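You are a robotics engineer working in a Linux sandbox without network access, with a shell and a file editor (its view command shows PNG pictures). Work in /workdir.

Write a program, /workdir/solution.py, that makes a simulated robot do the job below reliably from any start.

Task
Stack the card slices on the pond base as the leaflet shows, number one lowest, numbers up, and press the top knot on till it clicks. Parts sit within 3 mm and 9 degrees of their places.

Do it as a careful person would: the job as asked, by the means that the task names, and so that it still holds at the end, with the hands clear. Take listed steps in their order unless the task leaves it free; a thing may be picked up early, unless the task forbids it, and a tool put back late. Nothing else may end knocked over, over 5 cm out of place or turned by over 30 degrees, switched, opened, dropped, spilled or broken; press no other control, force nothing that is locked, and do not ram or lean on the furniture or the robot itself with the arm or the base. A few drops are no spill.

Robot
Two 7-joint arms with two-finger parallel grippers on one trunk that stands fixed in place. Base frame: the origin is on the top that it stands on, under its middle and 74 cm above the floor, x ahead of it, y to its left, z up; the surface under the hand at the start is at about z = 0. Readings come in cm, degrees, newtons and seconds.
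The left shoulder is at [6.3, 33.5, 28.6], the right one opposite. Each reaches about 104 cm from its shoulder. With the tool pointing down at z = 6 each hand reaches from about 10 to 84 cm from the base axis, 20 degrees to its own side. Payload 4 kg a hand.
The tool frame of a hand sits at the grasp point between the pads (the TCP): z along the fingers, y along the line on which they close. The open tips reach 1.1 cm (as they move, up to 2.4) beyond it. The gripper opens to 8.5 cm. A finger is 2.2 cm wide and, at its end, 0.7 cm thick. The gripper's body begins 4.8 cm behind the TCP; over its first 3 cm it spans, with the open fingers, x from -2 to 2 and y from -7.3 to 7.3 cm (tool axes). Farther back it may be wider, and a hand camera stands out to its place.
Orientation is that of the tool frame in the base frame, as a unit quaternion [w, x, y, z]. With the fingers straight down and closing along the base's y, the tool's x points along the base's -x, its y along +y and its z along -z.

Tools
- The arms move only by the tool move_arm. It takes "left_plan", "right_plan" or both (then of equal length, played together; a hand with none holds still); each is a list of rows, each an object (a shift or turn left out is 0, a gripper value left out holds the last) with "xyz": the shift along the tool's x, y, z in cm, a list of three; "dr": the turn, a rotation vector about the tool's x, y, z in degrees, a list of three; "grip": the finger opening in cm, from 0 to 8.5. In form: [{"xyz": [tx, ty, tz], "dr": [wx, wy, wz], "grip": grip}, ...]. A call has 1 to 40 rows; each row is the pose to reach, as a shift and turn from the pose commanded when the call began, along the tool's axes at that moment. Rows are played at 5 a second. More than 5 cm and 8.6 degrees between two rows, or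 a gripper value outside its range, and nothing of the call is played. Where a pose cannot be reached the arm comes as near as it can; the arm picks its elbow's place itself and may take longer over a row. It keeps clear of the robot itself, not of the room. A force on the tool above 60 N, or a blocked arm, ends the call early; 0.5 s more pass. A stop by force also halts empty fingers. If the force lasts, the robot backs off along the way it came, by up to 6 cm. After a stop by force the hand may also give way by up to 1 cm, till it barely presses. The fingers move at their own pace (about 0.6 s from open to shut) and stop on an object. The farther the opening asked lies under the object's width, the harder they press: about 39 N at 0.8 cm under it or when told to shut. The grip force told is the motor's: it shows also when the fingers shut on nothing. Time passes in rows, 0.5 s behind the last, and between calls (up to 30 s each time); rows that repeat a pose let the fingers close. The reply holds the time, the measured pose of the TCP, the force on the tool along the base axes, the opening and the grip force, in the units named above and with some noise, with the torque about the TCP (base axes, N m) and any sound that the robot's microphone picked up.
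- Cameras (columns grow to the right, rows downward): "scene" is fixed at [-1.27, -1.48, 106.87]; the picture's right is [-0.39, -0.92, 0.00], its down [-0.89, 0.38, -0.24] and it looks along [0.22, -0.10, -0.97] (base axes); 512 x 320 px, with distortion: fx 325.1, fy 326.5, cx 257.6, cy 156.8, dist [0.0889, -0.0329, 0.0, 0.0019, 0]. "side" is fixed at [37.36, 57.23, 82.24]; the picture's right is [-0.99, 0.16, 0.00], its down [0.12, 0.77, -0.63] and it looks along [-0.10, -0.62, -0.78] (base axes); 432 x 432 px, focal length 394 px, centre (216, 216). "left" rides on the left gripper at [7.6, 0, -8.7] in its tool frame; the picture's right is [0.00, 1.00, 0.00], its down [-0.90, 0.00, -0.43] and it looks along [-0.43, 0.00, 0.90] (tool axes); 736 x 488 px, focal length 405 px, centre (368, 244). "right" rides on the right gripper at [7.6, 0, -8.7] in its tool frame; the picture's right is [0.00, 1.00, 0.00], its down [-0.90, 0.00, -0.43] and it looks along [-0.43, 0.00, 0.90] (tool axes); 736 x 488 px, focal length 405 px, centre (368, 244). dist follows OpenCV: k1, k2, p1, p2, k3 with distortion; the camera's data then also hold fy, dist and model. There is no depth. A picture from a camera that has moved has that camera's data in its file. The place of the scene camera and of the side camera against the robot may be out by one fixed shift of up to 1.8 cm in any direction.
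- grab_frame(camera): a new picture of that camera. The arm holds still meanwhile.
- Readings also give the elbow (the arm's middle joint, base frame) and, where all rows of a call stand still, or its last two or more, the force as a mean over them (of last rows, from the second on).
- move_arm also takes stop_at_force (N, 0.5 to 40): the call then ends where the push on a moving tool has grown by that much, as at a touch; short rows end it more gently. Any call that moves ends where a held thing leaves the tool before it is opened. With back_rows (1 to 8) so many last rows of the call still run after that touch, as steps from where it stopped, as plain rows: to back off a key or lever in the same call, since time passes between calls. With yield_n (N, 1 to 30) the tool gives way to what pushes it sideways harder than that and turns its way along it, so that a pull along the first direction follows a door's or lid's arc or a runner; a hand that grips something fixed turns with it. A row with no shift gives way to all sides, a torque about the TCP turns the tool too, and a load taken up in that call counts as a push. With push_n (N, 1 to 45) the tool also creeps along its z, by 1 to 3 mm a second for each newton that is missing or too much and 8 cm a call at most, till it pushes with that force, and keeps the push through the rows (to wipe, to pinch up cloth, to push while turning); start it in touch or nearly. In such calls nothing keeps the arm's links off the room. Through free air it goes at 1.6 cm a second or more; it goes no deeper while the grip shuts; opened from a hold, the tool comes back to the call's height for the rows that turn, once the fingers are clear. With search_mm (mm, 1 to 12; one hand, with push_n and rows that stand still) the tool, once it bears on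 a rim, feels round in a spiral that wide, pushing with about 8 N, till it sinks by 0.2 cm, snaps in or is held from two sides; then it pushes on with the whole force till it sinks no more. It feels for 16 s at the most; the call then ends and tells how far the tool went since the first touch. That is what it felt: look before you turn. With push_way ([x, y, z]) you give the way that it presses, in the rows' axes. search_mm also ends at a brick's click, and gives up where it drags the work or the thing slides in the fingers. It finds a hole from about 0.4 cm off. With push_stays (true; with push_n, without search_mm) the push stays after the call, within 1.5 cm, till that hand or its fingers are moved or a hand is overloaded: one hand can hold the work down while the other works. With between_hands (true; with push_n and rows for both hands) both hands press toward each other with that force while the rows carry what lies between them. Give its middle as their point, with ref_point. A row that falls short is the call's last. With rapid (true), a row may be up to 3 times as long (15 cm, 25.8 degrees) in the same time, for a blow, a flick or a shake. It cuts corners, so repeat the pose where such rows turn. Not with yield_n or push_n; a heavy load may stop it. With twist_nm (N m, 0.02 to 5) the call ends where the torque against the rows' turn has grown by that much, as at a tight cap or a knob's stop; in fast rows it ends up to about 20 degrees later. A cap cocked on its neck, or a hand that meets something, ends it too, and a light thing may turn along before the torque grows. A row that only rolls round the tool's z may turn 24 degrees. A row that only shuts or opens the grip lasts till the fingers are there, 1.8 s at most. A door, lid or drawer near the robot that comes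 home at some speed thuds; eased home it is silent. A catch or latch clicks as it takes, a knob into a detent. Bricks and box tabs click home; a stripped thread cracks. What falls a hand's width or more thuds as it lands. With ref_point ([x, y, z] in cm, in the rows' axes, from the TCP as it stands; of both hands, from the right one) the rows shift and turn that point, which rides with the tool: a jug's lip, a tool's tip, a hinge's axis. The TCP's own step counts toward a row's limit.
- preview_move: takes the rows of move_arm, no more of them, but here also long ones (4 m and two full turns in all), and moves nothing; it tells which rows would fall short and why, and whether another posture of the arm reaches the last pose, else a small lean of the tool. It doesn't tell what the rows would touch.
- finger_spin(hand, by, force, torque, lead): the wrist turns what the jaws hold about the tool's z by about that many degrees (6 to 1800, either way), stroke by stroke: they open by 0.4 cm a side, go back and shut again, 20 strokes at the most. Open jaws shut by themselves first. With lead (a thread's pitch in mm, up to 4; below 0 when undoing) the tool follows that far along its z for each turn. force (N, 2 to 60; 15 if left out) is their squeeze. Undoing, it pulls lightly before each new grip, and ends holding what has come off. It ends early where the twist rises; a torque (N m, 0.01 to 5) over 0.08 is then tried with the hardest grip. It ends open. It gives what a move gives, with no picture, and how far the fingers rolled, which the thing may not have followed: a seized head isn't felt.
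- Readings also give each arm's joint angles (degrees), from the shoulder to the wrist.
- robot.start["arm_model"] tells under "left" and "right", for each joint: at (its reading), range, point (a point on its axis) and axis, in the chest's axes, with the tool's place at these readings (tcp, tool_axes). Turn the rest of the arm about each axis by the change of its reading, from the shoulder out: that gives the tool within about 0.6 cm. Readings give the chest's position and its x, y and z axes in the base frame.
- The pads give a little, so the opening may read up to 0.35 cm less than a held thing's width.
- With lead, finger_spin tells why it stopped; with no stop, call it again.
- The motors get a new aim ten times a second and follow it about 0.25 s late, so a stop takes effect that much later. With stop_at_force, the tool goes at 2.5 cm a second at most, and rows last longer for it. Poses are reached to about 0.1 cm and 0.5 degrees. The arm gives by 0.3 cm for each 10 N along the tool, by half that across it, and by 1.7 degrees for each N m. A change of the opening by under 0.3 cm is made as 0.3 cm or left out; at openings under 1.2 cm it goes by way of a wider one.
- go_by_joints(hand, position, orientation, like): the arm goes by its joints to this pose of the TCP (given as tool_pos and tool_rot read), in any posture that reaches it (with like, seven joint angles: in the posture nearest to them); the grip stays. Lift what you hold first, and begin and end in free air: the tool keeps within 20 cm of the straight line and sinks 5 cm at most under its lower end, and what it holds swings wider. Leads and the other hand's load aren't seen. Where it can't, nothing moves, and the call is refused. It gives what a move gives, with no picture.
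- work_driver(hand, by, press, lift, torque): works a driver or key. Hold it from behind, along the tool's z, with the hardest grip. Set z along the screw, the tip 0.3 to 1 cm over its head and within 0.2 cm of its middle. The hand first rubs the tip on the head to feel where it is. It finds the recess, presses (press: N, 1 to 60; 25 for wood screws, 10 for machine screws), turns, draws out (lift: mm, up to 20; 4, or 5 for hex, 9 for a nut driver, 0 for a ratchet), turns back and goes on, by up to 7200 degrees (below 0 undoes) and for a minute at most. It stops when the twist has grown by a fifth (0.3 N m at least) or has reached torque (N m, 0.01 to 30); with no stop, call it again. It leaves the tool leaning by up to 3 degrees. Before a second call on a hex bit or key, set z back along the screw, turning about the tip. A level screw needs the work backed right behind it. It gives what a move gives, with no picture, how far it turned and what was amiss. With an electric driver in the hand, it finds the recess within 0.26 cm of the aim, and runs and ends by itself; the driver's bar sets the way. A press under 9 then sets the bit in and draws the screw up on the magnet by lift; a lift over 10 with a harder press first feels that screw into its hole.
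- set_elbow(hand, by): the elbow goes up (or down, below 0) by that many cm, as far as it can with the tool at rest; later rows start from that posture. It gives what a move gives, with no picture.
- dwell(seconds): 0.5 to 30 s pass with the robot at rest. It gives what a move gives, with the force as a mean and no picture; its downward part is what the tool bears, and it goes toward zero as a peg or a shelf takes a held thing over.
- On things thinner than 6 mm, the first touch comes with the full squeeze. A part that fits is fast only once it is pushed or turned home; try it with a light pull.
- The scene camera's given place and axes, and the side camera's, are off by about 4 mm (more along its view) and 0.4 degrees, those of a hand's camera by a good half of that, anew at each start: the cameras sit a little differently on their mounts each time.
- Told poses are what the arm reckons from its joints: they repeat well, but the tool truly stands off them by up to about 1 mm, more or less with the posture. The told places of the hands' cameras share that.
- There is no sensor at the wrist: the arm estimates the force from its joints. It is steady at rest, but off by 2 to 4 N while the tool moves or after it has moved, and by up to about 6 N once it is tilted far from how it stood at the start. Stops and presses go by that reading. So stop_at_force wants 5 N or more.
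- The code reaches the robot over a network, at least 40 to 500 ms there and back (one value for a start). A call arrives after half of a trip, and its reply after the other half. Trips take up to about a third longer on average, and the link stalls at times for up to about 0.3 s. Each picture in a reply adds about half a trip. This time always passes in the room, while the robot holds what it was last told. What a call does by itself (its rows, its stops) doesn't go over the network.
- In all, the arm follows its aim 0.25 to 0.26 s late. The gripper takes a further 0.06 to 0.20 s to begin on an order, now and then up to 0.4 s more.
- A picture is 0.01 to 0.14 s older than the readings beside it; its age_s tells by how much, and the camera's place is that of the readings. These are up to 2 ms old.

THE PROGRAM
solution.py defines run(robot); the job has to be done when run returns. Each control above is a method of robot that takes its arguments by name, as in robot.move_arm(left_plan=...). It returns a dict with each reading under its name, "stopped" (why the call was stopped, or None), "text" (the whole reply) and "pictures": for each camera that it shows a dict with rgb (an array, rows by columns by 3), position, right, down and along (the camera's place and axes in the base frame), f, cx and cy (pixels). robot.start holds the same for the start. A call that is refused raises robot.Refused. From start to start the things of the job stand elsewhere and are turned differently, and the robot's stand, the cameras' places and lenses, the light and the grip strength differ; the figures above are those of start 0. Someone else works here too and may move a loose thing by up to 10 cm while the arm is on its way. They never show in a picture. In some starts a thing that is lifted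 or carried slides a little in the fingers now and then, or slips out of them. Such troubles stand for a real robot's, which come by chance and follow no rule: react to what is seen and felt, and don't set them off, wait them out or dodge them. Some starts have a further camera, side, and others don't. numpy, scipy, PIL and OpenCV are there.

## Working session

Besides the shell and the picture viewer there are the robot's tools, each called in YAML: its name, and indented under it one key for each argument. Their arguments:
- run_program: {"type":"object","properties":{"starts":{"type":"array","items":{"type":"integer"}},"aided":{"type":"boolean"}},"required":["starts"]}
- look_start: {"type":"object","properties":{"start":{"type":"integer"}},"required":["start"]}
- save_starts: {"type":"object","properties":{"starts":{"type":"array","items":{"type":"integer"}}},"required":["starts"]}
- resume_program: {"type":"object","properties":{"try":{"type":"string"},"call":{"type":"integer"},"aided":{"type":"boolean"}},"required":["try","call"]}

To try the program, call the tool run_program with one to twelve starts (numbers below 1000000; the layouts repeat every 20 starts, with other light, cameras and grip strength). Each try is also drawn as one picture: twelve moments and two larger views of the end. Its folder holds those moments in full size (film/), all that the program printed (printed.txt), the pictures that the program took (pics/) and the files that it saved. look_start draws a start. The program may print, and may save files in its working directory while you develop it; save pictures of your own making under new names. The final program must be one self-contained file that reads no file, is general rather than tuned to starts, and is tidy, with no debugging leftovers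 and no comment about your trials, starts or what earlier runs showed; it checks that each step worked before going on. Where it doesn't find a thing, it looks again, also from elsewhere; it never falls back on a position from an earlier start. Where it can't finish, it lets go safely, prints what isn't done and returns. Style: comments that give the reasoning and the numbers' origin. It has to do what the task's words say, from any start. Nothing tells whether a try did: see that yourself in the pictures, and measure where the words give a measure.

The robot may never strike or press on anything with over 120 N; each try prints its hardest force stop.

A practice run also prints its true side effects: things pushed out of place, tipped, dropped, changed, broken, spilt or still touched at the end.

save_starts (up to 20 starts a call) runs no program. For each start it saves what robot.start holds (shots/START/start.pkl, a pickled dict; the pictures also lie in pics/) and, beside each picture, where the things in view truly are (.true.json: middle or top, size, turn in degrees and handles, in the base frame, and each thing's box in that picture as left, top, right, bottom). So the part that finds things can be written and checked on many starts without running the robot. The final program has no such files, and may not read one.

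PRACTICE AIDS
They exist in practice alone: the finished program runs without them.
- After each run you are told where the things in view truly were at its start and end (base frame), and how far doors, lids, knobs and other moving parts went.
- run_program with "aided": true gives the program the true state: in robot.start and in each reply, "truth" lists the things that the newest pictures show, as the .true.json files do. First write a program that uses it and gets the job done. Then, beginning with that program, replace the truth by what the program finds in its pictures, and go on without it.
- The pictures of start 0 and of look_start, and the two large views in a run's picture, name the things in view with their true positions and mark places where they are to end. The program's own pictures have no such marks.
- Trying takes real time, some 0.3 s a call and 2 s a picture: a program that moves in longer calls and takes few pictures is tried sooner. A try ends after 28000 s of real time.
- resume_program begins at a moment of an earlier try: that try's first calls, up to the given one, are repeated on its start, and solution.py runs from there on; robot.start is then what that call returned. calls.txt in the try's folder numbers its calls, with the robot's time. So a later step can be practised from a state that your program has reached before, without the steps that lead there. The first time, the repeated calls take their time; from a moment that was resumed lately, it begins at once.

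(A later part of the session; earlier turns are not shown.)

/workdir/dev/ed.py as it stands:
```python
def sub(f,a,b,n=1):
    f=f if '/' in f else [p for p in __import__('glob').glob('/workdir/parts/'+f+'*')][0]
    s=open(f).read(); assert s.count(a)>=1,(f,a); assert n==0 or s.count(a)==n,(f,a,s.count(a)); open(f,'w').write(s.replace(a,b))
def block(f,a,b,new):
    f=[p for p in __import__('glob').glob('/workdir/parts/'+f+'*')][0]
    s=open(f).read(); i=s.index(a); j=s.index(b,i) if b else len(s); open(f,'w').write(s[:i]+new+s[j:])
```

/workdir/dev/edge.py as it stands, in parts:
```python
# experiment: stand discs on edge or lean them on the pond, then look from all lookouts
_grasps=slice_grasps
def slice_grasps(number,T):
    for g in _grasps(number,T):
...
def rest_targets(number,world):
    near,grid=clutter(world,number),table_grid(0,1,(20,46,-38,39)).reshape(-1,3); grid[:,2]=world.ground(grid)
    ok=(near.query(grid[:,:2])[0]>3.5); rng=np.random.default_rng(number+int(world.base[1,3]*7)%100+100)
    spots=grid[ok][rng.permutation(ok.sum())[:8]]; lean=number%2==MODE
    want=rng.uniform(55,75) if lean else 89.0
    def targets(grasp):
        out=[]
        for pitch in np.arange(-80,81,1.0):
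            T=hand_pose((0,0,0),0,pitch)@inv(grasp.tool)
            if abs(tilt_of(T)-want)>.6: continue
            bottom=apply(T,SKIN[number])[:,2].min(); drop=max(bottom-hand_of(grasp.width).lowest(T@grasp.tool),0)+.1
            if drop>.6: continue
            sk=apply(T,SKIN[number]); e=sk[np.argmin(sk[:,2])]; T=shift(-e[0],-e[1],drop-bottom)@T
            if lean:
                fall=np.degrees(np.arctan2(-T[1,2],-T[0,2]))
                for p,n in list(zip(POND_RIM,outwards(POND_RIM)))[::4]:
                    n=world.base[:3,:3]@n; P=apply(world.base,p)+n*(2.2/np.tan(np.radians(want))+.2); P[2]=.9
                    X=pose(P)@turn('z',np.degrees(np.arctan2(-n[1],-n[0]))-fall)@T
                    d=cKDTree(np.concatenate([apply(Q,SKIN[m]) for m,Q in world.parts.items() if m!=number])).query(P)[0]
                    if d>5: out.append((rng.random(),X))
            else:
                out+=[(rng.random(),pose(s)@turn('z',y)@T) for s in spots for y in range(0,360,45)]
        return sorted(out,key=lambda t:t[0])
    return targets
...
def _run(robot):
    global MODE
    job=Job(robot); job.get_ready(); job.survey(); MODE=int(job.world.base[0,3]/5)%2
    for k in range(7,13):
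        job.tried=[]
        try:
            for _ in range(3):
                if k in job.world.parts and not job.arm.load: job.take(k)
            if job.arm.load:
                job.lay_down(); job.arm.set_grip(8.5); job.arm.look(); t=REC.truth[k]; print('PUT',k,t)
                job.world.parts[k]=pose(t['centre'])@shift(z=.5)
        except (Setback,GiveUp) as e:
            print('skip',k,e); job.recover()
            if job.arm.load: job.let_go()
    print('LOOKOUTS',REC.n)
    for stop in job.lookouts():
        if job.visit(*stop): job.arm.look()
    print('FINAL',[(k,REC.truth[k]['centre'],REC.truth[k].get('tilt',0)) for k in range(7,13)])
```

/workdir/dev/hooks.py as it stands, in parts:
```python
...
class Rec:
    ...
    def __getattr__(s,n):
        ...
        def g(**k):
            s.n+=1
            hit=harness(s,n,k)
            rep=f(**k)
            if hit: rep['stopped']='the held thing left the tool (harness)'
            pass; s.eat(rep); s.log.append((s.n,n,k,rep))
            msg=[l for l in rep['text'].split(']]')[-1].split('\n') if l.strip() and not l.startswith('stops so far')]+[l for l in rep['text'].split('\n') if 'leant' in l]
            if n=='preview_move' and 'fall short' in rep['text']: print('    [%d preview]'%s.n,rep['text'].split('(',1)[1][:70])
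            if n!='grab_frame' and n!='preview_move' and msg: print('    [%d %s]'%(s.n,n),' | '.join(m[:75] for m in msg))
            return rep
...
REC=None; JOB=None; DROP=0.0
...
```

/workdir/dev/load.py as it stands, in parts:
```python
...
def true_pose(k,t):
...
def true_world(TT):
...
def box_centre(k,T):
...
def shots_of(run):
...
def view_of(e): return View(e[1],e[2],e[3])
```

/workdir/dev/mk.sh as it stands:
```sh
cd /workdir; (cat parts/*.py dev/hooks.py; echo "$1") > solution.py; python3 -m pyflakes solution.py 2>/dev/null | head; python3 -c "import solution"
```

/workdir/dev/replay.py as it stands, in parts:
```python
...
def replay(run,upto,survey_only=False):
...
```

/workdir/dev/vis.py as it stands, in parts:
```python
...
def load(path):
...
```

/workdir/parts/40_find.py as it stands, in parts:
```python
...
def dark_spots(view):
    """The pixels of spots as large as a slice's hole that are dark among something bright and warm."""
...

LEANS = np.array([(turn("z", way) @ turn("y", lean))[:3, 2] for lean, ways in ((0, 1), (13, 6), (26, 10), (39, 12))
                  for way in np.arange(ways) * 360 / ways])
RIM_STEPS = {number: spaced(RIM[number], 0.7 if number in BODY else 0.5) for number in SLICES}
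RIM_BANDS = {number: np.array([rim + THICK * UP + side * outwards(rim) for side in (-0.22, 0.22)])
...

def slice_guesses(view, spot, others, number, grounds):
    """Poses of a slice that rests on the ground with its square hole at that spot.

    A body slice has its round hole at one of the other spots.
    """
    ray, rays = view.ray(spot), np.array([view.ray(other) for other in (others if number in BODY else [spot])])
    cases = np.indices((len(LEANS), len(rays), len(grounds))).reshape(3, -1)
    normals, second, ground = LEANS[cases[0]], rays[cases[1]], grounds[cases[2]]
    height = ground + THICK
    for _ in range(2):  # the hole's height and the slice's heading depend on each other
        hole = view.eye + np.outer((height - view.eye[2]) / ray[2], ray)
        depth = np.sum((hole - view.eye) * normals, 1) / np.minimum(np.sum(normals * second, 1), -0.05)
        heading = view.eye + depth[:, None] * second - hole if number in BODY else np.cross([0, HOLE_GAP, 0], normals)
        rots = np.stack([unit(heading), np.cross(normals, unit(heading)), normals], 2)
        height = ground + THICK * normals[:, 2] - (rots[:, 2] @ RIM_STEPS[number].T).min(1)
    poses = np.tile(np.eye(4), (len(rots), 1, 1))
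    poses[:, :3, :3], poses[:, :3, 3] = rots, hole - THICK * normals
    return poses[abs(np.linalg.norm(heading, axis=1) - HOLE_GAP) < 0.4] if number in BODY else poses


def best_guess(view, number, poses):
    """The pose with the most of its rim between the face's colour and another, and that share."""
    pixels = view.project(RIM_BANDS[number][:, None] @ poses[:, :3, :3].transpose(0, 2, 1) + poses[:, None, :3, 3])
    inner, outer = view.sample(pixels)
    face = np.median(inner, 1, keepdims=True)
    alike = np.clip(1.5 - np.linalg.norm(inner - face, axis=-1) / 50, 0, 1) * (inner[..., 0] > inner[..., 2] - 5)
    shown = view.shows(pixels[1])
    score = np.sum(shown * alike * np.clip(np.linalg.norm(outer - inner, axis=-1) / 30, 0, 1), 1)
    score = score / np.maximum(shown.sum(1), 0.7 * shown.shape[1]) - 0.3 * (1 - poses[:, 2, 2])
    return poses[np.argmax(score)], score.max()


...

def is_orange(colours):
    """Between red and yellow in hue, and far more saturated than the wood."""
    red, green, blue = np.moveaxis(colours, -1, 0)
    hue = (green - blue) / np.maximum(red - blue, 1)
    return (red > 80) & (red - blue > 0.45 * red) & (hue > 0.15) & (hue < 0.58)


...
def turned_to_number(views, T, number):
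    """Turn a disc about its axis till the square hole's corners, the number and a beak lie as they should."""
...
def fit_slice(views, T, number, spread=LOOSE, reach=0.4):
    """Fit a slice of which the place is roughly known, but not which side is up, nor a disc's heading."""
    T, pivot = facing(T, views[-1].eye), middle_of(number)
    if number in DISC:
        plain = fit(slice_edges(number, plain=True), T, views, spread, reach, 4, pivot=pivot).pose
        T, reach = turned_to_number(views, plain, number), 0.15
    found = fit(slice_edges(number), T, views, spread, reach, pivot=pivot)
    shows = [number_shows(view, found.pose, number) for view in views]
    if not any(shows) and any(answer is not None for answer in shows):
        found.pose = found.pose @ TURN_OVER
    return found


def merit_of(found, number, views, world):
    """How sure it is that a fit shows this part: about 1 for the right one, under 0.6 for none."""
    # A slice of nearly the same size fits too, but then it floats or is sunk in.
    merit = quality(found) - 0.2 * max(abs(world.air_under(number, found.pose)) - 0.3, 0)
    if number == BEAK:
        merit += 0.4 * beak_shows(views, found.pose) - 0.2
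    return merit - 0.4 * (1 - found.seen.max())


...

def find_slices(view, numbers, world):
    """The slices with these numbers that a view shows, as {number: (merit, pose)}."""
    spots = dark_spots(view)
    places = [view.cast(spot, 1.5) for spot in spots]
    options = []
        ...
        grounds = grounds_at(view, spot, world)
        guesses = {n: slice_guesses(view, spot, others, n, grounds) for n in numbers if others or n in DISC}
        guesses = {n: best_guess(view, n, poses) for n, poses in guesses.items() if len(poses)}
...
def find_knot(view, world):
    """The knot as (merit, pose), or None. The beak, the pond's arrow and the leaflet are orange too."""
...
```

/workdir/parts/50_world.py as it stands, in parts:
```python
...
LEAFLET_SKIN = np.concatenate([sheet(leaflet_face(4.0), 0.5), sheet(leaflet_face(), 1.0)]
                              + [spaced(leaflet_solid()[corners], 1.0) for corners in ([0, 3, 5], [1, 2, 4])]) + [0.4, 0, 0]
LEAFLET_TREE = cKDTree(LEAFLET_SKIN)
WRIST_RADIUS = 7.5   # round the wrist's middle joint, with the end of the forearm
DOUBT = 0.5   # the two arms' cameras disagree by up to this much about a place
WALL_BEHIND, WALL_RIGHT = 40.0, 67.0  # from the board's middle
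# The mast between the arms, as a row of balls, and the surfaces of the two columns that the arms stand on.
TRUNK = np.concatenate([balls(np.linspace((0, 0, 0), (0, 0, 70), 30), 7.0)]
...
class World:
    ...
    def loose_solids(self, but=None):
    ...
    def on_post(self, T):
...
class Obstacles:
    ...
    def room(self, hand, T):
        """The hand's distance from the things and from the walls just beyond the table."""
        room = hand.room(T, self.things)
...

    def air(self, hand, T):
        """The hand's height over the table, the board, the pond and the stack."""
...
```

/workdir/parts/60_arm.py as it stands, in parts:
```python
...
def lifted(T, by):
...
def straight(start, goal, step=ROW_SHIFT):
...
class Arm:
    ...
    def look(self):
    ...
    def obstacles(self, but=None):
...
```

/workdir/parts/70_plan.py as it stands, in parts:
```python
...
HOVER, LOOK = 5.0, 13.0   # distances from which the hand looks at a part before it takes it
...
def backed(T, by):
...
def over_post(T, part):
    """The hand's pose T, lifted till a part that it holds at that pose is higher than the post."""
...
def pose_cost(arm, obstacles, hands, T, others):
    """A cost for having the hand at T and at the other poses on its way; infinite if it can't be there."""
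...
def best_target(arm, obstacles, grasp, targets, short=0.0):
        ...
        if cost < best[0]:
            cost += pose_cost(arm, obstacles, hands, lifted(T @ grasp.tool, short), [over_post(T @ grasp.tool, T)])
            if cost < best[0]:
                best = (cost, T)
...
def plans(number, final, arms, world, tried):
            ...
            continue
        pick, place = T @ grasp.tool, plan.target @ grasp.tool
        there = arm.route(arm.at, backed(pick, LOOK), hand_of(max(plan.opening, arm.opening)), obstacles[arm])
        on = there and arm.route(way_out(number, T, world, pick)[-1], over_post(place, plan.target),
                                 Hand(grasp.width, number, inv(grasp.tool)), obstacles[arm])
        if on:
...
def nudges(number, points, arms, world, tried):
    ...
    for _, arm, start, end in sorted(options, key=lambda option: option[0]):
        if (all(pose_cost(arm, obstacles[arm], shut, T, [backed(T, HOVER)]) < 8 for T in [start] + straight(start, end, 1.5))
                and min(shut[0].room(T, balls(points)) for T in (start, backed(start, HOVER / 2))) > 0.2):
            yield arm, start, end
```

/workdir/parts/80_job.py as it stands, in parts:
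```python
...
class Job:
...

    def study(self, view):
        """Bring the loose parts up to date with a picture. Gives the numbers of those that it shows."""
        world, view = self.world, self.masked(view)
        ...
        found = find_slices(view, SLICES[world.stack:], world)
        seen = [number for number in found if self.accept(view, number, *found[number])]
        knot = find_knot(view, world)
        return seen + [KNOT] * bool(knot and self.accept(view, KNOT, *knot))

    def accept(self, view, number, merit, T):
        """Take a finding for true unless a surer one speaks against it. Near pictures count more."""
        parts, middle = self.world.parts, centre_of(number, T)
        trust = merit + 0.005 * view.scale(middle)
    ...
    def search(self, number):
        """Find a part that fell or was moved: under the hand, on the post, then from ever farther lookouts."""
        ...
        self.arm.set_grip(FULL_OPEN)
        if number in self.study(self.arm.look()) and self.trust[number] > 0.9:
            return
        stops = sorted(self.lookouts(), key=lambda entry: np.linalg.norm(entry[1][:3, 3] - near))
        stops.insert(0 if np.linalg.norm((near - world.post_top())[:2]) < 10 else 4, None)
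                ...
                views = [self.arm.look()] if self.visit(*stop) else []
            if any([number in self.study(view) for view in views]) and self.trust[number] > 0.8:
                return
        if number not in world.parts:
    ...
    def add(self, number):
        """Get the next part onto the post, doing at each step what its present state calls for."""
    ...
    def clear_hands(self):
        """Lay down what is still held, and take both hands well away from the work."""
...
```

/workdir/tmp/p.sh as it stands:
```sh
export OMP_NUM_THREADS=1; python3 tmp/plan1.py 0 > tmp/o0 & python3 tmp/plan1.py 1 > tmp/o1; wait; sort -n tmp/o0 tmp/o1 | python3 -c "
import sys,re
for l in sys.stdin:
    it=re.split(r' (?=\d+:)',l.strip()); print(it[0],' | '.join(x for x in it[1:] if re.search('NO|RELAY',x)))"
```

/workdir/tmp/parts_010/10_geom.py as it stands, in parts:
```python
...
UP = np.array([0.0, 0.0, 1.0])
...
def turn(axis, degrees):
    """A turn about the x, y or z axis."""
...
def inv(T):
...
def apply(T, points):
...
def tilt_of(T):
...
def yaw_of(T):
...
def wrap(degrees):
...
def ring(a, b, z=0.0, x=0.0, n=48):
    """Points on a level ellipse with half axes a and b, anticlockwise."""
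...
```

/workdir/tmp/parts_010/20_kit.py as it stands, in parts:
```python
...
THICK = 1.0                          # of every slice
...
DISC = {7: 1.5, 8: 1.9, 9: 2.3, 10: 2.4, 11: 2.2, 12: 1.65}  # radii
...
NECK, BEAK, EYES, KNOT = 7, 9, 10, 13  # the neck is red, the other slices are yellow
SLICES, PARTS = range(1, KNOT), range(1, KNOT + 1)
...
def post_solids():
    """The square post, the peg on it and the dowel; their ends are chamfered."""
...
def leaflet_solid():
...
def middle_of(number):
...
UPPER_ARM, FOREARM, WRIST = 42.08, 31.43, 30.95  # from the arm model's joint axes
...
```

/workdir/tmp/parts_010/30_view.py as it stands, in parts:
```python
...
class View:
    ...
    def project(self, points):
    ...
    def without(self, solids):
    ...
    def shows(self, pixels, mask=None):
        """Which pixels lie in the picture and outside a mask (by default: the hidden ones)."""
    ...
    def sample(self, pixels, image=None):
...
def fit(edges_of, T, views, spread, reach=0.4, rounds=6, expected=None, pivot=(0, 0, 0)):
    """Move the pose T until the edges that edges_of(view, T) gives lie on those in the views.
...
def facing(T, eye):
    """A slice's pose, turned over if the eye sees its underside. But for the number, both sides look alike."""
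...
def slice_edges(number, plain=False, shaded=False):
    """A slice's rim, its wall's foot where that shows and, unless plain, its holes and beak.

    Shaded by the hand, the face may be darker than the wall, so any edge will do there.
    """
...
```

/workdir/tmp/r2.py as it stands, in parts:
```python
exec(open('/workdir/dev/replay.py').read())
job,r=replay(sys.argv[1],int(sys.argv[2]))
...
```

View /workdir/runs/011_start2/film.png

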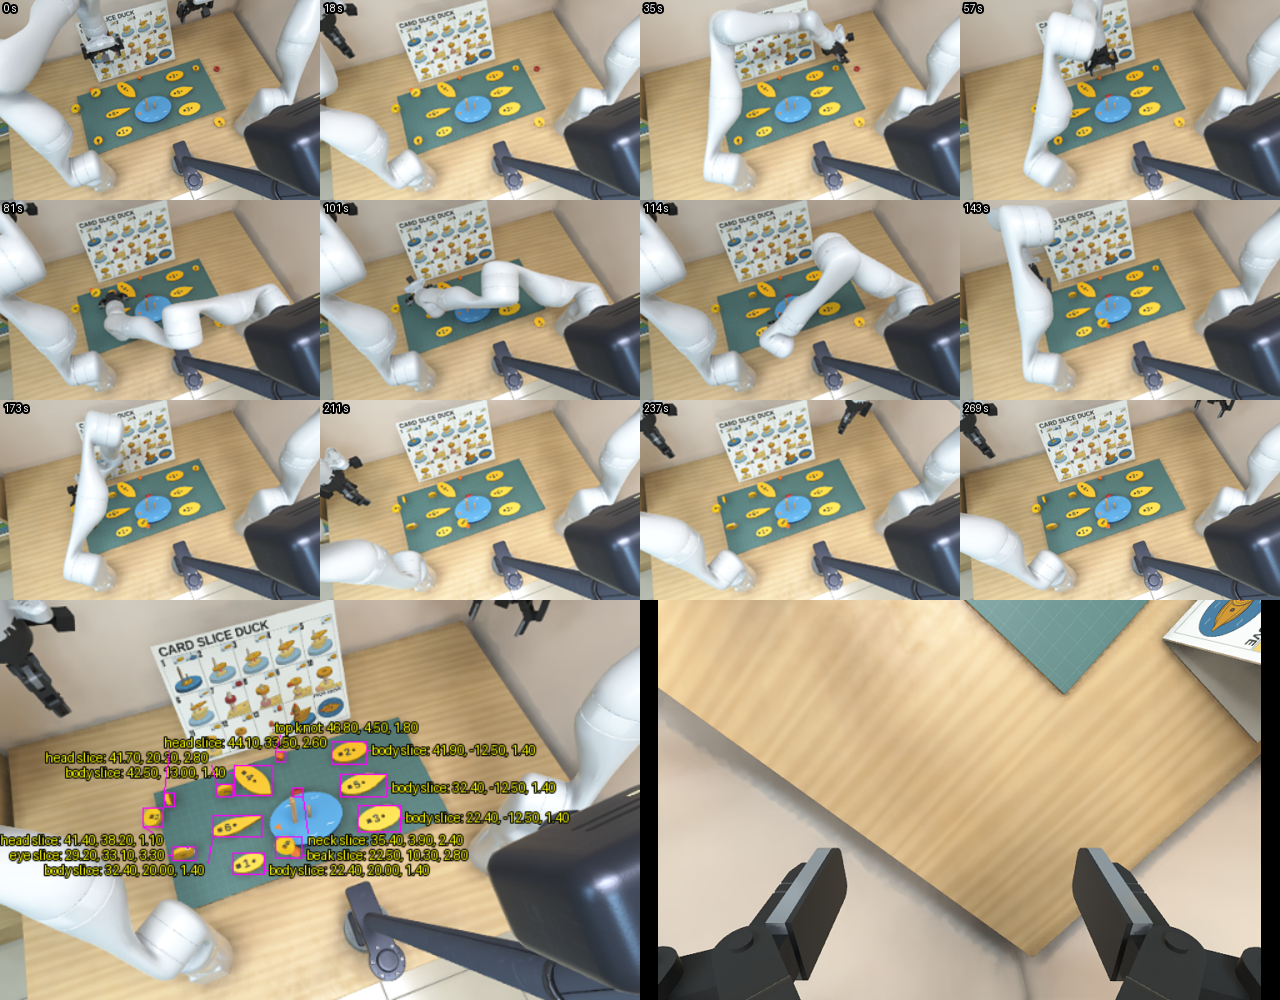

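```bash
cd /workdir; cat > tmp/e.py <<'E'
exec(open('dev/ed.py').read())
sub('50','''LEAFLET_TREE = cKDTree(LEAFLET_SKIN)
''','')
sub('50','''WALL_BEHIND, WALL_RIGHT = 40.0, 67.0  # from the board's middle
''','''WALL_BEHIND, WALL_BESIDE = 40.0, 69.0  # from the board's middle to the walls and the shelf round the table
''')
block('50','''        """The hand's distance from the things and''','    def air(self','''        """The distance of the hand and the wrist from the things and from the walls."""
        wrist = apply(T, -WRIST * UP)
        beside = np.min(np.linalg.norm(self.things[:, :3] - wrist, axis=1) - self.things[:, 3]) - WRIST_RADIUS
        room = min(hand.room(T, self.things), beside)
        if self.world.base is None:
            return room
        x, y, _ = apply(inv(self.world.board), np.r_[apply(T, hand.corners), wrist + ring(WRIST_RADIUS, WRIST_RADIUS, n=4)]).T
        return min(room, WALL_BEHIND - x.max(), WALL_BESIDE - abs(y).max())

''')
sub('70','''            cost += pose_cost(arm, obstacles, hands, lifted(T @ grasp.tool, short), [over_post(T @ grasp.tool, T)])
''','''            place = T @ grasp.tool
            others = [over_post(place, T)] + ([] if obstacles.world.on_post(T) else [backed(place, LOOK)])
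            cost += pose_cost(arm, obstacles, hands, lifted(place, short), others)
''')
sub('70','''        if (all(pose_cost(arm, obstacles[arm], shut, T, [backed(T, HOVER)]) < 8 for T in [start] + straight(start, end, 1.5))
''','''        way = [start] + straight(start, end, 1.5)
        if (all(pose_cost(arm, obstacles[arm], shut, T, [backed(T, HOVER), backed(T, LOOK)]) < 8 for T in way)
''')
E
python3 tmp/e.py; time bash tmp/p.sh; cp tmp/o0 tmp/p0; cp tmp/o1 tmp/p1; sort -n tmp/p0 tmp/p1 | head -8
```

```text
0 3:RELAYL1/10/10
1 
2 
3 
4 13:RELAYL4/0/5 5s
5 
6 
7 13:RELAYL7/15/20 10s
8 
9 
10 2:RELAYR12/11/0
11 
12 
13 
14 
15 6:RELAYR14/9/5n
16 13:RELAYR8/15/10 12s
17 13:RELAYL9/30/20 14s
18 13:RELAYR3/12/10 5s
19 
0 1:L2/30/30 2:R1/10/10 3:RELAYL1/10/10 4:L1/10/10 5:L1/10/10 6:L1/10/10 7:R1/20/20 8:L2/30/30 9:L0/0/0 10:R2/30/30 11:L0/0/0 12:R1/10/10 13:L3/8/80 5s
1 1:L2/30/30 2:R1/10/10 3:L1/20/20 4:L1/10/10 5:R1/10/10 6:L1/10/10 7:R1/20/20 8:L1/20/20 9:L0/0/0 10:R1/10/10 11:L0/0/0 12:R0/0/0 13:L2/0/90 4s
2 1:L2/30/30 2:R1/10/10 3:L3/10/10 4:L1/10/10 5:L1/10/10 6:L1/10/10 7:R1/20/20 8:L2/30/30 9:L0/0/0 10:L1/20/20 11:L0/14/0 12:R0/0/0 13:L2/0/90 4s
3 1:L2/30/30 2:R5/30/30n 3:L1/20/20 4:L1/10/10 5:L1/10/10 6:L1/10/10 7:R1/21/20 8:L1/20/20 9:L0/0/0 10:R1/20/20 11:L1/19/10 12:R0/29/0 13:R2/0/90 5s
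4 1:L2/30/30 2:R1/10/10 3:L1/10/10 4:L1/10/10 5:R1/10/10 6:L1/10/10 7:R1/20/20 8:L2/30/30 9:L0/0/0 10:R1/10/10 11:L0/19/0 12:R0/0/0 13:RELAYL4/0/5 5s
5 1:R2/30/30 2:R1/10/10 3:L1/20/20 4:L1/10/10 5:L1/10/10 6:R1/10/10 7:R1/20/20 8:L1/10/10 9:L1/13/10 10:L0/0/0 11:L0/0/0 12:R1/20/20 13:L3/2/90n 5s
6 1:L2/30/30 2:R1/20/20n 3:L3/10/10 4:L1/10/10 5:L1/10/10 6:L1/20/20 7:R1/20/20 8:L2/30/30 9:L0/0/0 10:L2/15/30 11:L0/0/0 12:R0/0/0 13:L2/0/90 8s
7 1:R2/30/30 2:R1/10/10 3:L1/20/20 4:L1/10/10 5:L1/10/10 6:L1/20/20 7:R1/20/20 8:L1/20/20 9:L0/0/0 10:L1/8/20 11:L1/10/10 12:R0/0/0 13:RELAYL7/15/20 10s
real	1m4.815s
user	2m5.994s
sys	0m0.577s
```

```bash
cd /workdir; cat > tmp/st.py <<'E'
exec(open('/workdir/dev/load.py').read())
import re
def data(s):
    run='011_start%d'%s; sh=shots_of(run); n0=int(re.search(r'LOOKOUTS (\d+)',open('runs/'+run+'/log.txt').read()).group(1))
    tr=sh[max(sh)][4]; w=true_world(tr); w.parts={k:true_pose(k,tr[k]) for k in range(1,7)}
    return w,tr,[(c,view_of(e)) for c,e in sh.items() if c>n0]
def masked(view,w): return view.without([apply(w.base,s) for s in post_solids()]+[apply(w.leaflet,leaflet_solid())])
if __name__=='__main__' and len(sys.argv)>1:
  for s in map(int,sys.argv[1:]):
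    w,tr,vs=data(s); res={k:[] for k in range(7,13)}; false=[]; t0=time.time()
    for c,v in vs:
        for k,(m,T) in find_slices(masked(v,w),range(1,13),w).items():
            e=np.linalg.norm(box_centre(k,T)-tr[k]['centre']); t=tr[k].get('tilt',0)
            if e<1 and abs(min(tilt_of(T),180-tilt_of(T))-t)<15:
                if k>6: res[k].append('%.2f%s'%(m,'!'*int(tilt_of(T)>110)))
            else: false.append((c,k,round(m,2),round(tilt_of(T)),[j for j in range(1,14) if np.linalg.norm(box_centre(k,T)-tr[j]['centre'])<2.5]))
    print(s,len(vs),'%.1fs/view'%((time.time()-t0)/len(vs)))
    for k in res: print('  ',k,'tilt',tr[k].get('tilt',0),' '.join(res[k]))
    print('   false',' '.join('%d:%d/%.2f/t%d%s'%f for f in false))
E
export OMP_NUM_THREADS=1; python3 tmp/st.py 0 1 2 > tmp/o0 2>&1 & python3 tmp/st.py 3 5 6 > tmp/o1 2>&1; wait; cat tmp/o0 tmp/o1
```

```text
0 14 0.7s/view
   7 tilt 90 
   8 tilt 59 
   9 tilt 90 
   10 tilt 53 
   11 tilt 90 
   12 tilt 57 
   false 139:7/0.60/t46[8] 142:7/0.55/t30[10] 144:10/0.65/t10[10] 144:8/0.62/t37[8] 147:8/0.73/t16[8] 149:10/0.69/t14[10] 149:7/0.57/t46[8] 159:11/0.67/t22[11]
1 14 0.6s/view
   7 tilt 90 
   8 tilt 61 
   9 tilt 90 
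   10 tilt 0 0.95 0.96 0.98 0.96 0.87 0.95 0.93
   11 tilt 90 
   12 tilt 59 
   false 123:7/0.61/t36[11] 126:12/0.81/t35[12] 126:7/0.58/t53[8] 128:8/0.65/t45[8] 128:11/0.59/t24[9] 133:7/0.81/t46[12] 133:12/0.63/t42[8] 133:9/0.57/t145[9] 141:11/0.64/t40[11]
2 14 0.5s/view
   7 tilt 54 0.78 0.78
   8 tilt 90 
   9 tilt 56 
   10 tilt 90 
   11 tilt 16 1.00 0.99 1.00 0.99 1.00
   12 tilt 90 
   false 140:7/0.71/t29[7] 150:9/0.64/t31[9]
3 14 0.7s/view
   7 tilt 90 
   8 tilt 58 
   9 tilt 90 
   10 tilt 49 
   11 tilt 90 
   12 tilt 58 
   false 129:11/0.72/t46[10] 137:7/0.78/t30[12] 139:8/0.60/t43[8] 139:12/0.59/t41[10] 142:8/0.58/t40[11] 144:7/0.75/t55[12] 144:8/0.69/t41[8] 147:11/0.57/t45[10] 149:11/0.64/t39[] 154:11/0.59/t38[]
Traceback (most recent call last):
  File "/workdir/tmp/st.py", line 17, in <module>
    print(s,len(vs),'%.1fs/view'%((time.time()-t0)/len(vs)))
                                  ~~~~~~~~~~~~~~~~^~~~~~~~
ZeroDivisionError: float division by zero
```

```bash
cd /workdir; cat > tmp/st2.py <<'E'
exec(open('/workdir/tmp/st.py').read().rsplit('if __name__',1)[0])
rows=[]
for s in (0,3):
    w,tr,vs=data(s); sp={c:dark_spots(masked(v,w)) for c,v in vs}
    for k in range(7,13):
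        row=[]
        for c,v in vs:
            p=v.project(np.array(tr[k]['centre']))
            if v.shows(p) and (p>30).all() and (p<v.size-30).all():
                x,y=p.astype(int)-28; im=cv2.resize(v.image[y:y+56,x:x+56,::-1].astype(np.uint8),None,fx=1.75,fy=1.75,interpolation=cv2.INTER_CUBIC)
                for q in sp[c]: cv2.drawMarker(im,tuple(((q-[x,y]+.5)*1.75).astype(int).tolist()),(255,0,255),cv2.MARKER_CROSS,5)
                row.append(im)
        rows.append(np.hstack((row+[np.zeros((98,98,3),np.uint8)]*12)[:11]))
cv2.imwrite('tmp/a.png',np.vstack(rows))
E
OMP_NUM_THREADS=1 python3 tmp/st2.py
```

```text
(no output)
```

View /workdir/tmp/a.png

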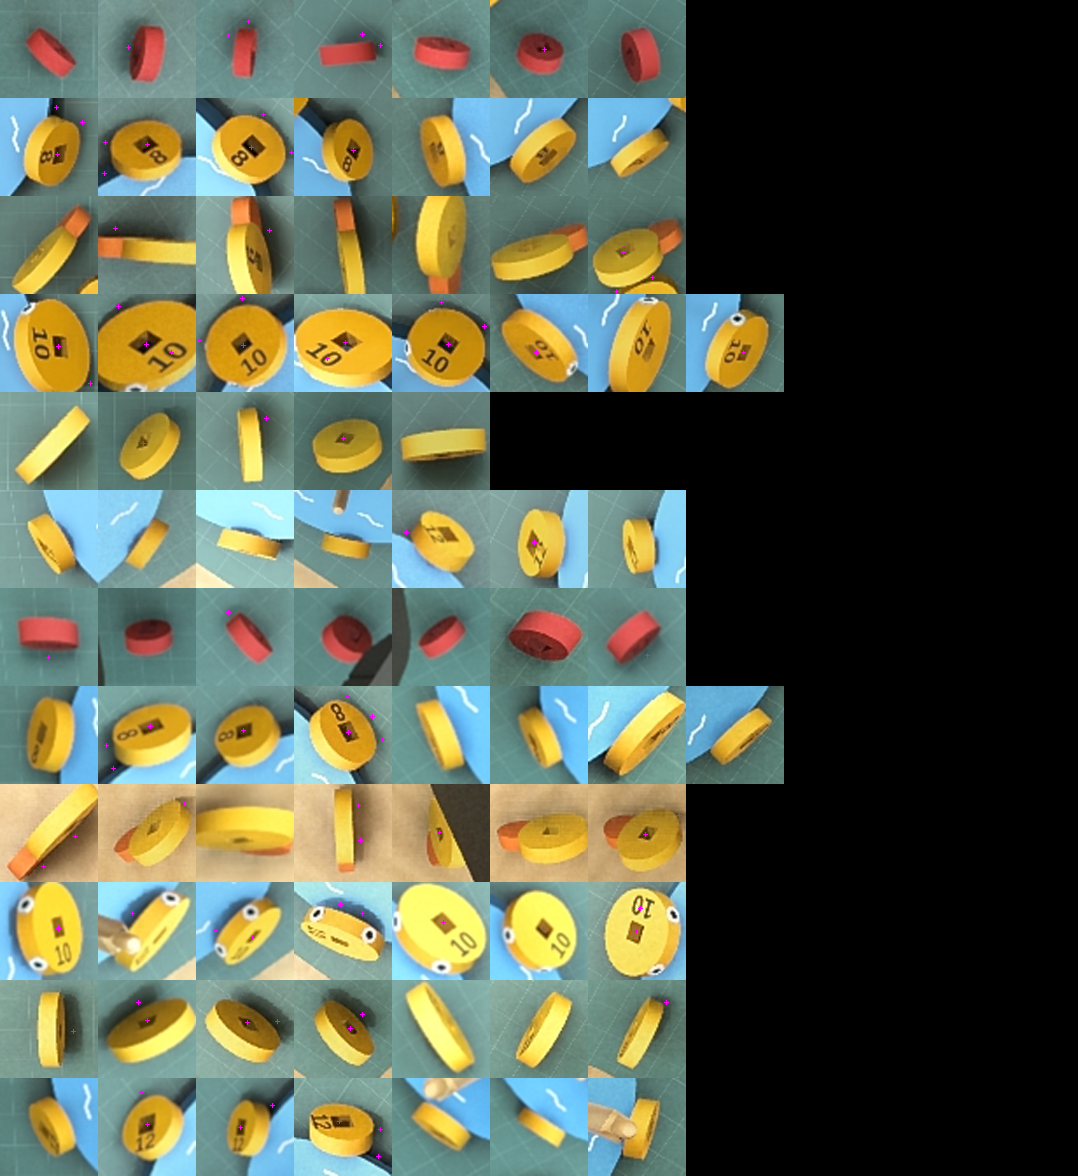

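```bash
cd /workdir; cat > tmp/e.py <<'E'
exec(open('dev/ed.py').read())
block('40','LEANS = np.array','RIM_STEPS','''def leaning(tilts):
    """Normals some 20 degrees apart round each of these tilts."""
    return np.array([(turn("z", way + 1) @ turn("y", tilt))[:3, 2] for tilt in tilts
                     for way in np.linspace(0, 360, int(1 + 22 * np.sin(np.radians(tilt))), endpoint=False)])


# Slices lie flat or on the board's edge. One that was dropped may also lean against the pond or stand on edge.
LYING, STANDING = leaning((0, 13, 26, 39)), leaning((50, 63, 76, 89))
''')
sub('40','def slice_guesses(view, spot, others, number, grounds):','def slice_guesses(view, spot, others, number, grounds, leans):')
sub('40','''    cases = np.indices((len(LEANS), len(rays), len(grounds))).reshape(3, -1)
    normals, second, ground = LEANS[cases[0]], rays[cases[1]], grounds[cases[2]]
''','''    leans = leans[leans @ ray < -0.15]  # the face must show
    cases = np.indices((len(leans), len(rays), len(grounds))).reshape(3, -1)
    normals, second, ground = leans[cases[0]], rays[cases[1]], grounds[cases[2]]
''')
sub('40','''    score = score / np.maximum(shown.sum(1), 0.7 * shown.shape[1]) - 0.3 * (1 - poses[:, 2, 2])
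''','''    score = score / np.maximum(shown.sum(1), 0.7 * shown.shape[1]) - 0.3 * (poses[:, 2, 2].max() - poses[:, 2, 2])
''')
sub('40','def find_slices(view, numbers, world):','def find_slices(view, numbers, world, leans=LYING):')
sub('40','slice_guesses(view, spot, others, n, grounds) for','slice_guesses(view, spot, others, n, grounds, leans) for')
sub('40','''    T, pivot = facing(T, views[-1].eye), middle_of(number)
    if number in DISC:
        plain = fit(slice_edges(number, plain=True), T, views, spread, reach, 4, pivot=pivot).pose
        T, reach = turned_to_number(views, plain, number), 0.15
    found = fit(slice_edges(number), T, views, spread, reach, pivot=pivot)
''','''    T, pivot, shaded = facing(T, views[-1].eye), middle_of(number), abs(T[2, 2]) < 0.75
    if number in DISC:
        plain = fit(slice_edges(number, plain=True, shaded=shaded), T, views, spread, reach, 4, pivot=pivot).pose
        T, reach = turned_to_number(views, plain, number), 0.15
    found = fit(slice_edges(number, shaded=shaded), T, views, spread, reach, pivot=pivot)
''')
sub('30','Shaded by the hand, the face may be','Shaded by the hand or standing steeply, the face may be')
E
python3 tmp/e.py; cat > tmp/st3.py <<'E'
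exec(open('/workdir/tmp/st.py').read().rsplit('if __name__',1)[0])
for s in map(int,sys.argv[1:]):
    w,tr,vs=data(s); t0=time.time(); print(s)
    for k in range(7,13):
        t=tr[k].get('tilt',0); good=[]; false=[]
        if t<40: continue
        known=w.loose_solids()+[tr[j]['centre']+np.r_[ring(2.5,2.5,-1.5),ring(2.5,2.5,1.5)] for j in range(7,13) if j!=k]
        for c,v in vs:
            for _,(m,T) in find_slices(masked(v,w).without(known),[k],w,STANDING).items():
                e=np.linalg.norm(box_centre(k,T)-tr[k]['centre']); dt=min(tilt_of(T),180-tilt_of(T))-t
                (good if e<1 and abs(dt)<15 else false).append('%d:%.2f/%.1f/%.0f%s'%(c,m,e,dt,'!'*int(tilt_of(T)>110)))
        print('  ',k,'tilt',t,*good,' FALSE',*false)
    print('  %.0fs'%(time.time()-t0))
E
export OMP_NUM_THREADS=1; python3 tmp/st3.py 0 1 2 > tmp/o0 2>&1 & python3 tmp/st3.py 3 6 > tmp/o1 2>&1; wait; cat tmp/o0 tmp/o1
```

```text
0
   7 tilt 90 154:0.91/0.2/-1  FALSE 162:0.60/53.8/-30
   8 tilt 59 139:0.97/0.2/1 144:0.96/0.2/1 149:0.98/0.2/1  FALSE 147:0.76/1.4/4 162:0.61/77.4/8
   9 tilt 90 159:1.08/0.3/-0  FALSE
   10 tilt 53 134:0.76/0.1/-0 139:0.95/0.4/0 142:0.60/0.5/-13 144:0.90/0.3/0 147:0.96/0.3/0 149:0.94/0.5/0 154:0.94/0.2/0 157:0.93/0.4/0 159:0.93/0.4/0  FALSE
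   11 tilt 90 157:0.96/0.3/-0 159:0.75/0.3/-1  FALSE 139:0.80/0.7/-49
   12 tilt 57 157:0.77/0.9/11  FALSE 154:0.75/1.7/3
  13s
1
   7 tilt 90  FALSE
   8 tilt 61 128:0.96/0.2/1 131:0.90/0.4/1  FALSE 126:0.79/1.8/4 133:0.82/1.7/-14
   9 tilt 90  FALSE 128:0.63/1.6/-0 133:0.63/1.0/-55! 138:0.66/1.7/-1
   11 tilt 90 123:0.94/0.5/-1  FALSE 131:0.82/0.7/-42
   12 tilt 59 126:0.93/0.4/1 128:0.96/0.1/1  FALSE 133:0.85/1.8/-8
  9s
2
   7 tilt 54 124:0.93/0.2/1 133:0.87/0.2/-0 135:0.89/0.2/1 138:0.91/0.3/0 140:0.94/0.3/-0  FALSE
   8 tilt 90  FALSE
   9 tilt 56 143:1.11/0.2/0 145:1.05/0.4/-0 150:1.07/0.3/-0  FALSE 124:0.62/2.2/-7!
   10 tilt 90  FALSE 133:0.89/0.9/-41 135:0.89/0.8/-25
   12 tilt 90  FALSE
  8s
3
   7 tilt 90  FALSE
   8 tilt 58 139:0.93/0.4/1  FALSE 137:0.83/1.4/1 144:0.86/1.3/2
   9 tilt 90 154:1.00/0.2/-0  FALSE
   10 tilt 49 129:0.97/0.5/-1 139:0.99/0.3/-1 147:0.95/0.5/-0 149:0.93/0.5/-0 154:0.98/0.4/-0  FALSE
   11 tilt 90 144:0.94/0.2/-0  FALSE 139:0.89/0.9/-43 142:0.89/0.8/-49
   12 tilt 58 139:0.97/0.2/1 144:0.93/0.1/1  FALSE 137:0.78/1.4/3
  11s
6
   7 tilt 90  FALSE 146:0.80/1.0/-50
   8 tilt 61 131:0.95/0.2/0 139:0.96/0.4/0 141:0.82/0.8/-13 146:0.91/0.4/0  FALSE
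   9 tilt 90 146:1.10/0.4/-1  FALSE
   10 tilt 62 139:0.98/0.3/1 141:0.92/0.4/1 144:0.88/0.5/1 146:0.93/0.5/1 151:0.95/0.2/0  FALSE
   11 tilt 90 156:0.91/0.5/-1  FALSE 144:0.77/0.7/-27 146:0.79/0.6/-57 154:0.60/0.7/-48
   12 tilt 54 149:0.96/0.2/-0 156:0.95/0.3/-0  FALSE
  12s
```

```bash
cd /workdir; cat > tmp/e.py <<'E'
exec(open('dev/ed.py').read())
sub('40','''def is_orange(colours):
    """Between red and yellow in hue, and far more saturated than the wood."""
    red, green, blue = np.moveaxis(colours, -1, 0)
    hue = (green - blue) / np.maximum(red - blue, 1)
    return (red > 80) & (red - blue > 0.45 * red) & (hue > 0.15) & (hue < 0.58)
''','''def hue_of(colours):
    """0 for red, 1 for yellow."""
    red, green, blue = np.moveaxis(colours, -1, 0)
    return (green - blue) / np.maximum(red - blue, 1)


def is_orange(colours):
    """Between red and yellow in hue, and far more saturated than the wood."""
    red, blue, hue = colours[..., 0], colours[..., 2], hue_of(colours)
    return (red > 80) & (red - blue > 0.45 * red) & (hue > 0.15) & (hue < 0.58)
''')
sub('40','''    if number == BEAK:
        merit += 0.4 * beak_shows''','''    if number in DISC:
        face = views[-1].project(apply(facing(found.pose, views[-1].eye), ring(1.1, 1.1, THICK)))
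        merit -= 0.4 * ((np.median(hue_of(views[-1].sample(face))) < 0.3) != (number == NECK))
    if number == BEAK:
        merit += 0.4 * beak_shows''')
sub('80','''    def study(self, view):
''','''    def study(self, view, lost=None):
''')
sub('80','''        seen = [number for number in found if self.accept(view, number, *found[number])]
        knot = find_knot(view, world)
        return seen + [KNOT] * bool(knot and self.accept(view, KNOT, *knot))
''','''        seen = [number for number in found if self.accept(view, number, *found[number])]
        if lost in SLICES and (lost not in seen or found[lost][0] < 0.9):
            steep = find_slices(view, [lost], world, STANDING).get(lost)
            seen += [lost] * bool(steep and (lost not in seen or steep[0] > found[lost][0]) and self.accept(view, lost, *steep))
        knot = find_knot(view, world)
        return seen + [KNOT] * bool(knot and self.accept(view, KNOT, *knot))
''')
sub('80','''        if number in self.study(self.arm.look()) and self.trust[number] > 0.9:
            return
''','''
        def is_found(views):
            return any([number in self.study(view, number) for view in views]) and self.trust.get(number, 0) > 0.92

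        if is_found([self.arm.look()]):
            return
''')
sub('80','''            if any([number in self.study(view) for view in views]) and self.trust[number] > 0.8:
''','''            if is_found(views):
''')
s=open('dev/edge.py').read()
s=s.replace("_grasps=slice_grasps\n","_grasps=slice_grasps; _rests=rest_targets; _choose=Job.choose\n").replace("    global MODE\n","    global MODE,slice_grasps,rest_targets\n")
s=s[:s.index("    print('LOOKOUTS'")]+'''    print('JOB',REC.n,[(k,REC.truth[k]['centre'],REC.truth[k].get('tilt',0)) for k in range(7,13)])
    slice_grasps=_grasps; rest_targets=_rests; Job.choose=_choose
    try:
        for k in PARTS:
            if k in range(7,13): job.world.parts.pop(k,None)
            job.add(k)
    except (GiveUp,Setback) as e: print('Stopped',e)
    job.clear_hands()
'''
s=s.replace("for k in range(7,13):\n        job.tried","for k in (7,8,10,12) if MODE else (7,9,11,12):\n        job.tried").replace("lean=number%2==MODE","lean=number in (8,9,10,11) or (number==7)==MODE")
open('dev/edge.py','w').write(s)
E
python3 tmp/e.py; export OMP_NUM_THREADS=1; tail -5 tmp/det1.py; sed -n 1,40p tmp/det1.py
```

```text
        t0=time.time(); F=find_slices(v,SLICES,w); w.parts.update({k:f.pose for k,f in F.items()}); t1=time.time()
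        kn=find_knot(v,w)
        if kn: F[13]=kn
        vis_=[k for k in range(1,14) if k in TT and v.shows(v.project(np.array([TT[k]['centre']])))[0] and k not in F]
        print('  ',len(dark_spots(v)),'%.1f %.1f'%(t1-t0,time.time()-t1),' '.join('%d:%.2f/%.1f/%d/%d'%(k,quality(f),np.linalg.norm(centre_of(k,f.pose)-TT[k]['centre']),wrap(yaw_of(f.pose)-TT[k]['yaw']) if k<13 else 0,tilt_of(f.pose)-TT[k]['tilt']) for k,f in sorted(F.items()) if k in TT),'MISS',vis_)
exec(open('/workdir/dev/load.py').read())
for r in sorted(glob.glob('runs/00[45]*')):
    st,pics=pictures(r); TT=truth_of(st['truth'])
    m={h:calib(st['pictures'][h],st[h+'_opening']) for h in('left','right')}
    V=[View(p,m[h],op) for h,p,op,_ in pics[:4]]; tw=true_world(TT); w=World()
    t0=time.time(); w.board=find_board(V); w.leaflet=find_leaflet(V,w.board)
    for v in V: v.hide([apply(w.leaflet,leaflet_solid())])
    w.base=find_base(V,0)
    print(r,[((a-b)[:3,3],round(wrap(yaw_of(a)-yaw_of(b)),1)) if a is not None else None for a,b in((w.board,tw.board),(w.leaflet,tw.leaflet),(w.base,tw.base))],round(time.time()-t0,1))
    for v,pc in zip(V,pics):
        t0=time.time(); F=find_slices(v,SLICES,w); w.parts.update({k:f.pose for k,f in F.items()}); t1=time.time()
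        kn=find_knot(v,w)
        if kn: F[13]=kn
        vis_=[k for k in range(1,14) if k in TT and v.shows(v.project(np.array([TT[k]['centre']])))[0] and k not in F]
        print('  ',len(dark_spots(v)),'%.1f %.1f'%(t1-t0,time.time()-t1),' '.join('%d:%.2f/%.1f/%d/%d'%(k,quality(f),np.linalg.norm(centre_of(k,f.pose)-TT[k]['centre']),wrap(yaw_of(f.pose)-TT[k]['yaw']) if k<13 else 0,tilt_of(f.pose)-TT[k]['tilt']) for k,f in sorted(F.items()) if k in TT),'MISS',vis_)
```

```bash
cd /workdir; cat > tmp/sv.py <<'E'
exec(open('/workdir/dev/replay.py').read())
for run in sorted(glob.glob(sys.argv[2]))[int(sys.argv[1])::2]:
    t0=time.time(); job,r=replay(run.split('/')[-1],40,True); w=job.world; tr=r.truth; o=[]
    for k in PARTS:
        if k not in tr: continue
        if k not in w.parts: o.append('%d:MISS'%k); continue
        T=w.parts[k]; e=np.linalg.norm(box_centre(k,T)-tr[k]['centre']); dy=wrap(yaw_of(T)-tr[k]['yaw']) if k<13 else 0; dt=tilt_of(T)-tr[k].get('tilt',0)
        if e>.7 or abs(dy)>15 or abs(dt)>15 or job.trust[k]<.85: o.append('%d:%.2f/%.1f/%d/%d'%(k,job.trust[k],e,dy,dt))
    print(run[5:],*o,'%.0fs'%(time.time()-t0),flush=True)
E
export OMP_NUM_THREADS=1; python3 tmp/sv.py 0 'runs/0[01][890]_*' > tmp/o0 2>&1 & python3 tmp/sv.py 1 'runs/0[01][890]_*' > tmp/o1 2>&1; wait; sort tmp/o0 tmp/o1 | paste - - ; bash dev/mk.sh "$(cat dev/edge.py)"; sed -i 's/msg=\[l for l in/msg=[l.split("so far")[-1] for l in/; s/and not l.startswith(.stops so far.)/and "so far" not in l/' dev/hooks.py; grep -n 'msg=' dev/hooks.py;  bash dev/mk.sh "$(cat dev/edge.py)"
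```

```text
008_start0 5s	008_start10 5s
008_start15 6:0.82/0.4/0/0 13:0.95/0.1/0/34 6s	008_start16 5s
008_start17 7:0.86/0.7/1/1 6s	008_start18 6s
008_start4 6s	008_start5 7:0.88/0.7/1/0 7s
008_start7 10:0.80/0.2/0/-2 6s	008_start9 12:0.66/0.4/-12/-24 5s
009_start0 7s	009_start10 5s
009_start13 7s	009_start16 13:0.95/0.1/0/33 6s
009_start19 7:0.95/0.7/-4/1 5s	009_start5 7:0.87/0.8/-1/1 9s
009_start6 7:0.86/0.9/3/1 5s	009_start7 10:0.78/0.1/0/-1 6s
009_start8 4s	009_start9 7:0.72/0.5/135/-13 5s
010_start10 5s	010_start21 4s
010_start22 4s	010_start24 7:0.89/1.1/2/0 5s
010_start28 4s	010_start31 5s
010_start32 12:0.69/0.7/3/26 8s	010_start9 13:0.95/0.2/0/36 5s
21:            msg=[l.split("so far")[-1] for l in rep['text'].split(']]')[-1].split('\n') if l.strip() and "so far" not in l]+[l for l in rep['text'].split('\n') if 'leant' in l]
```

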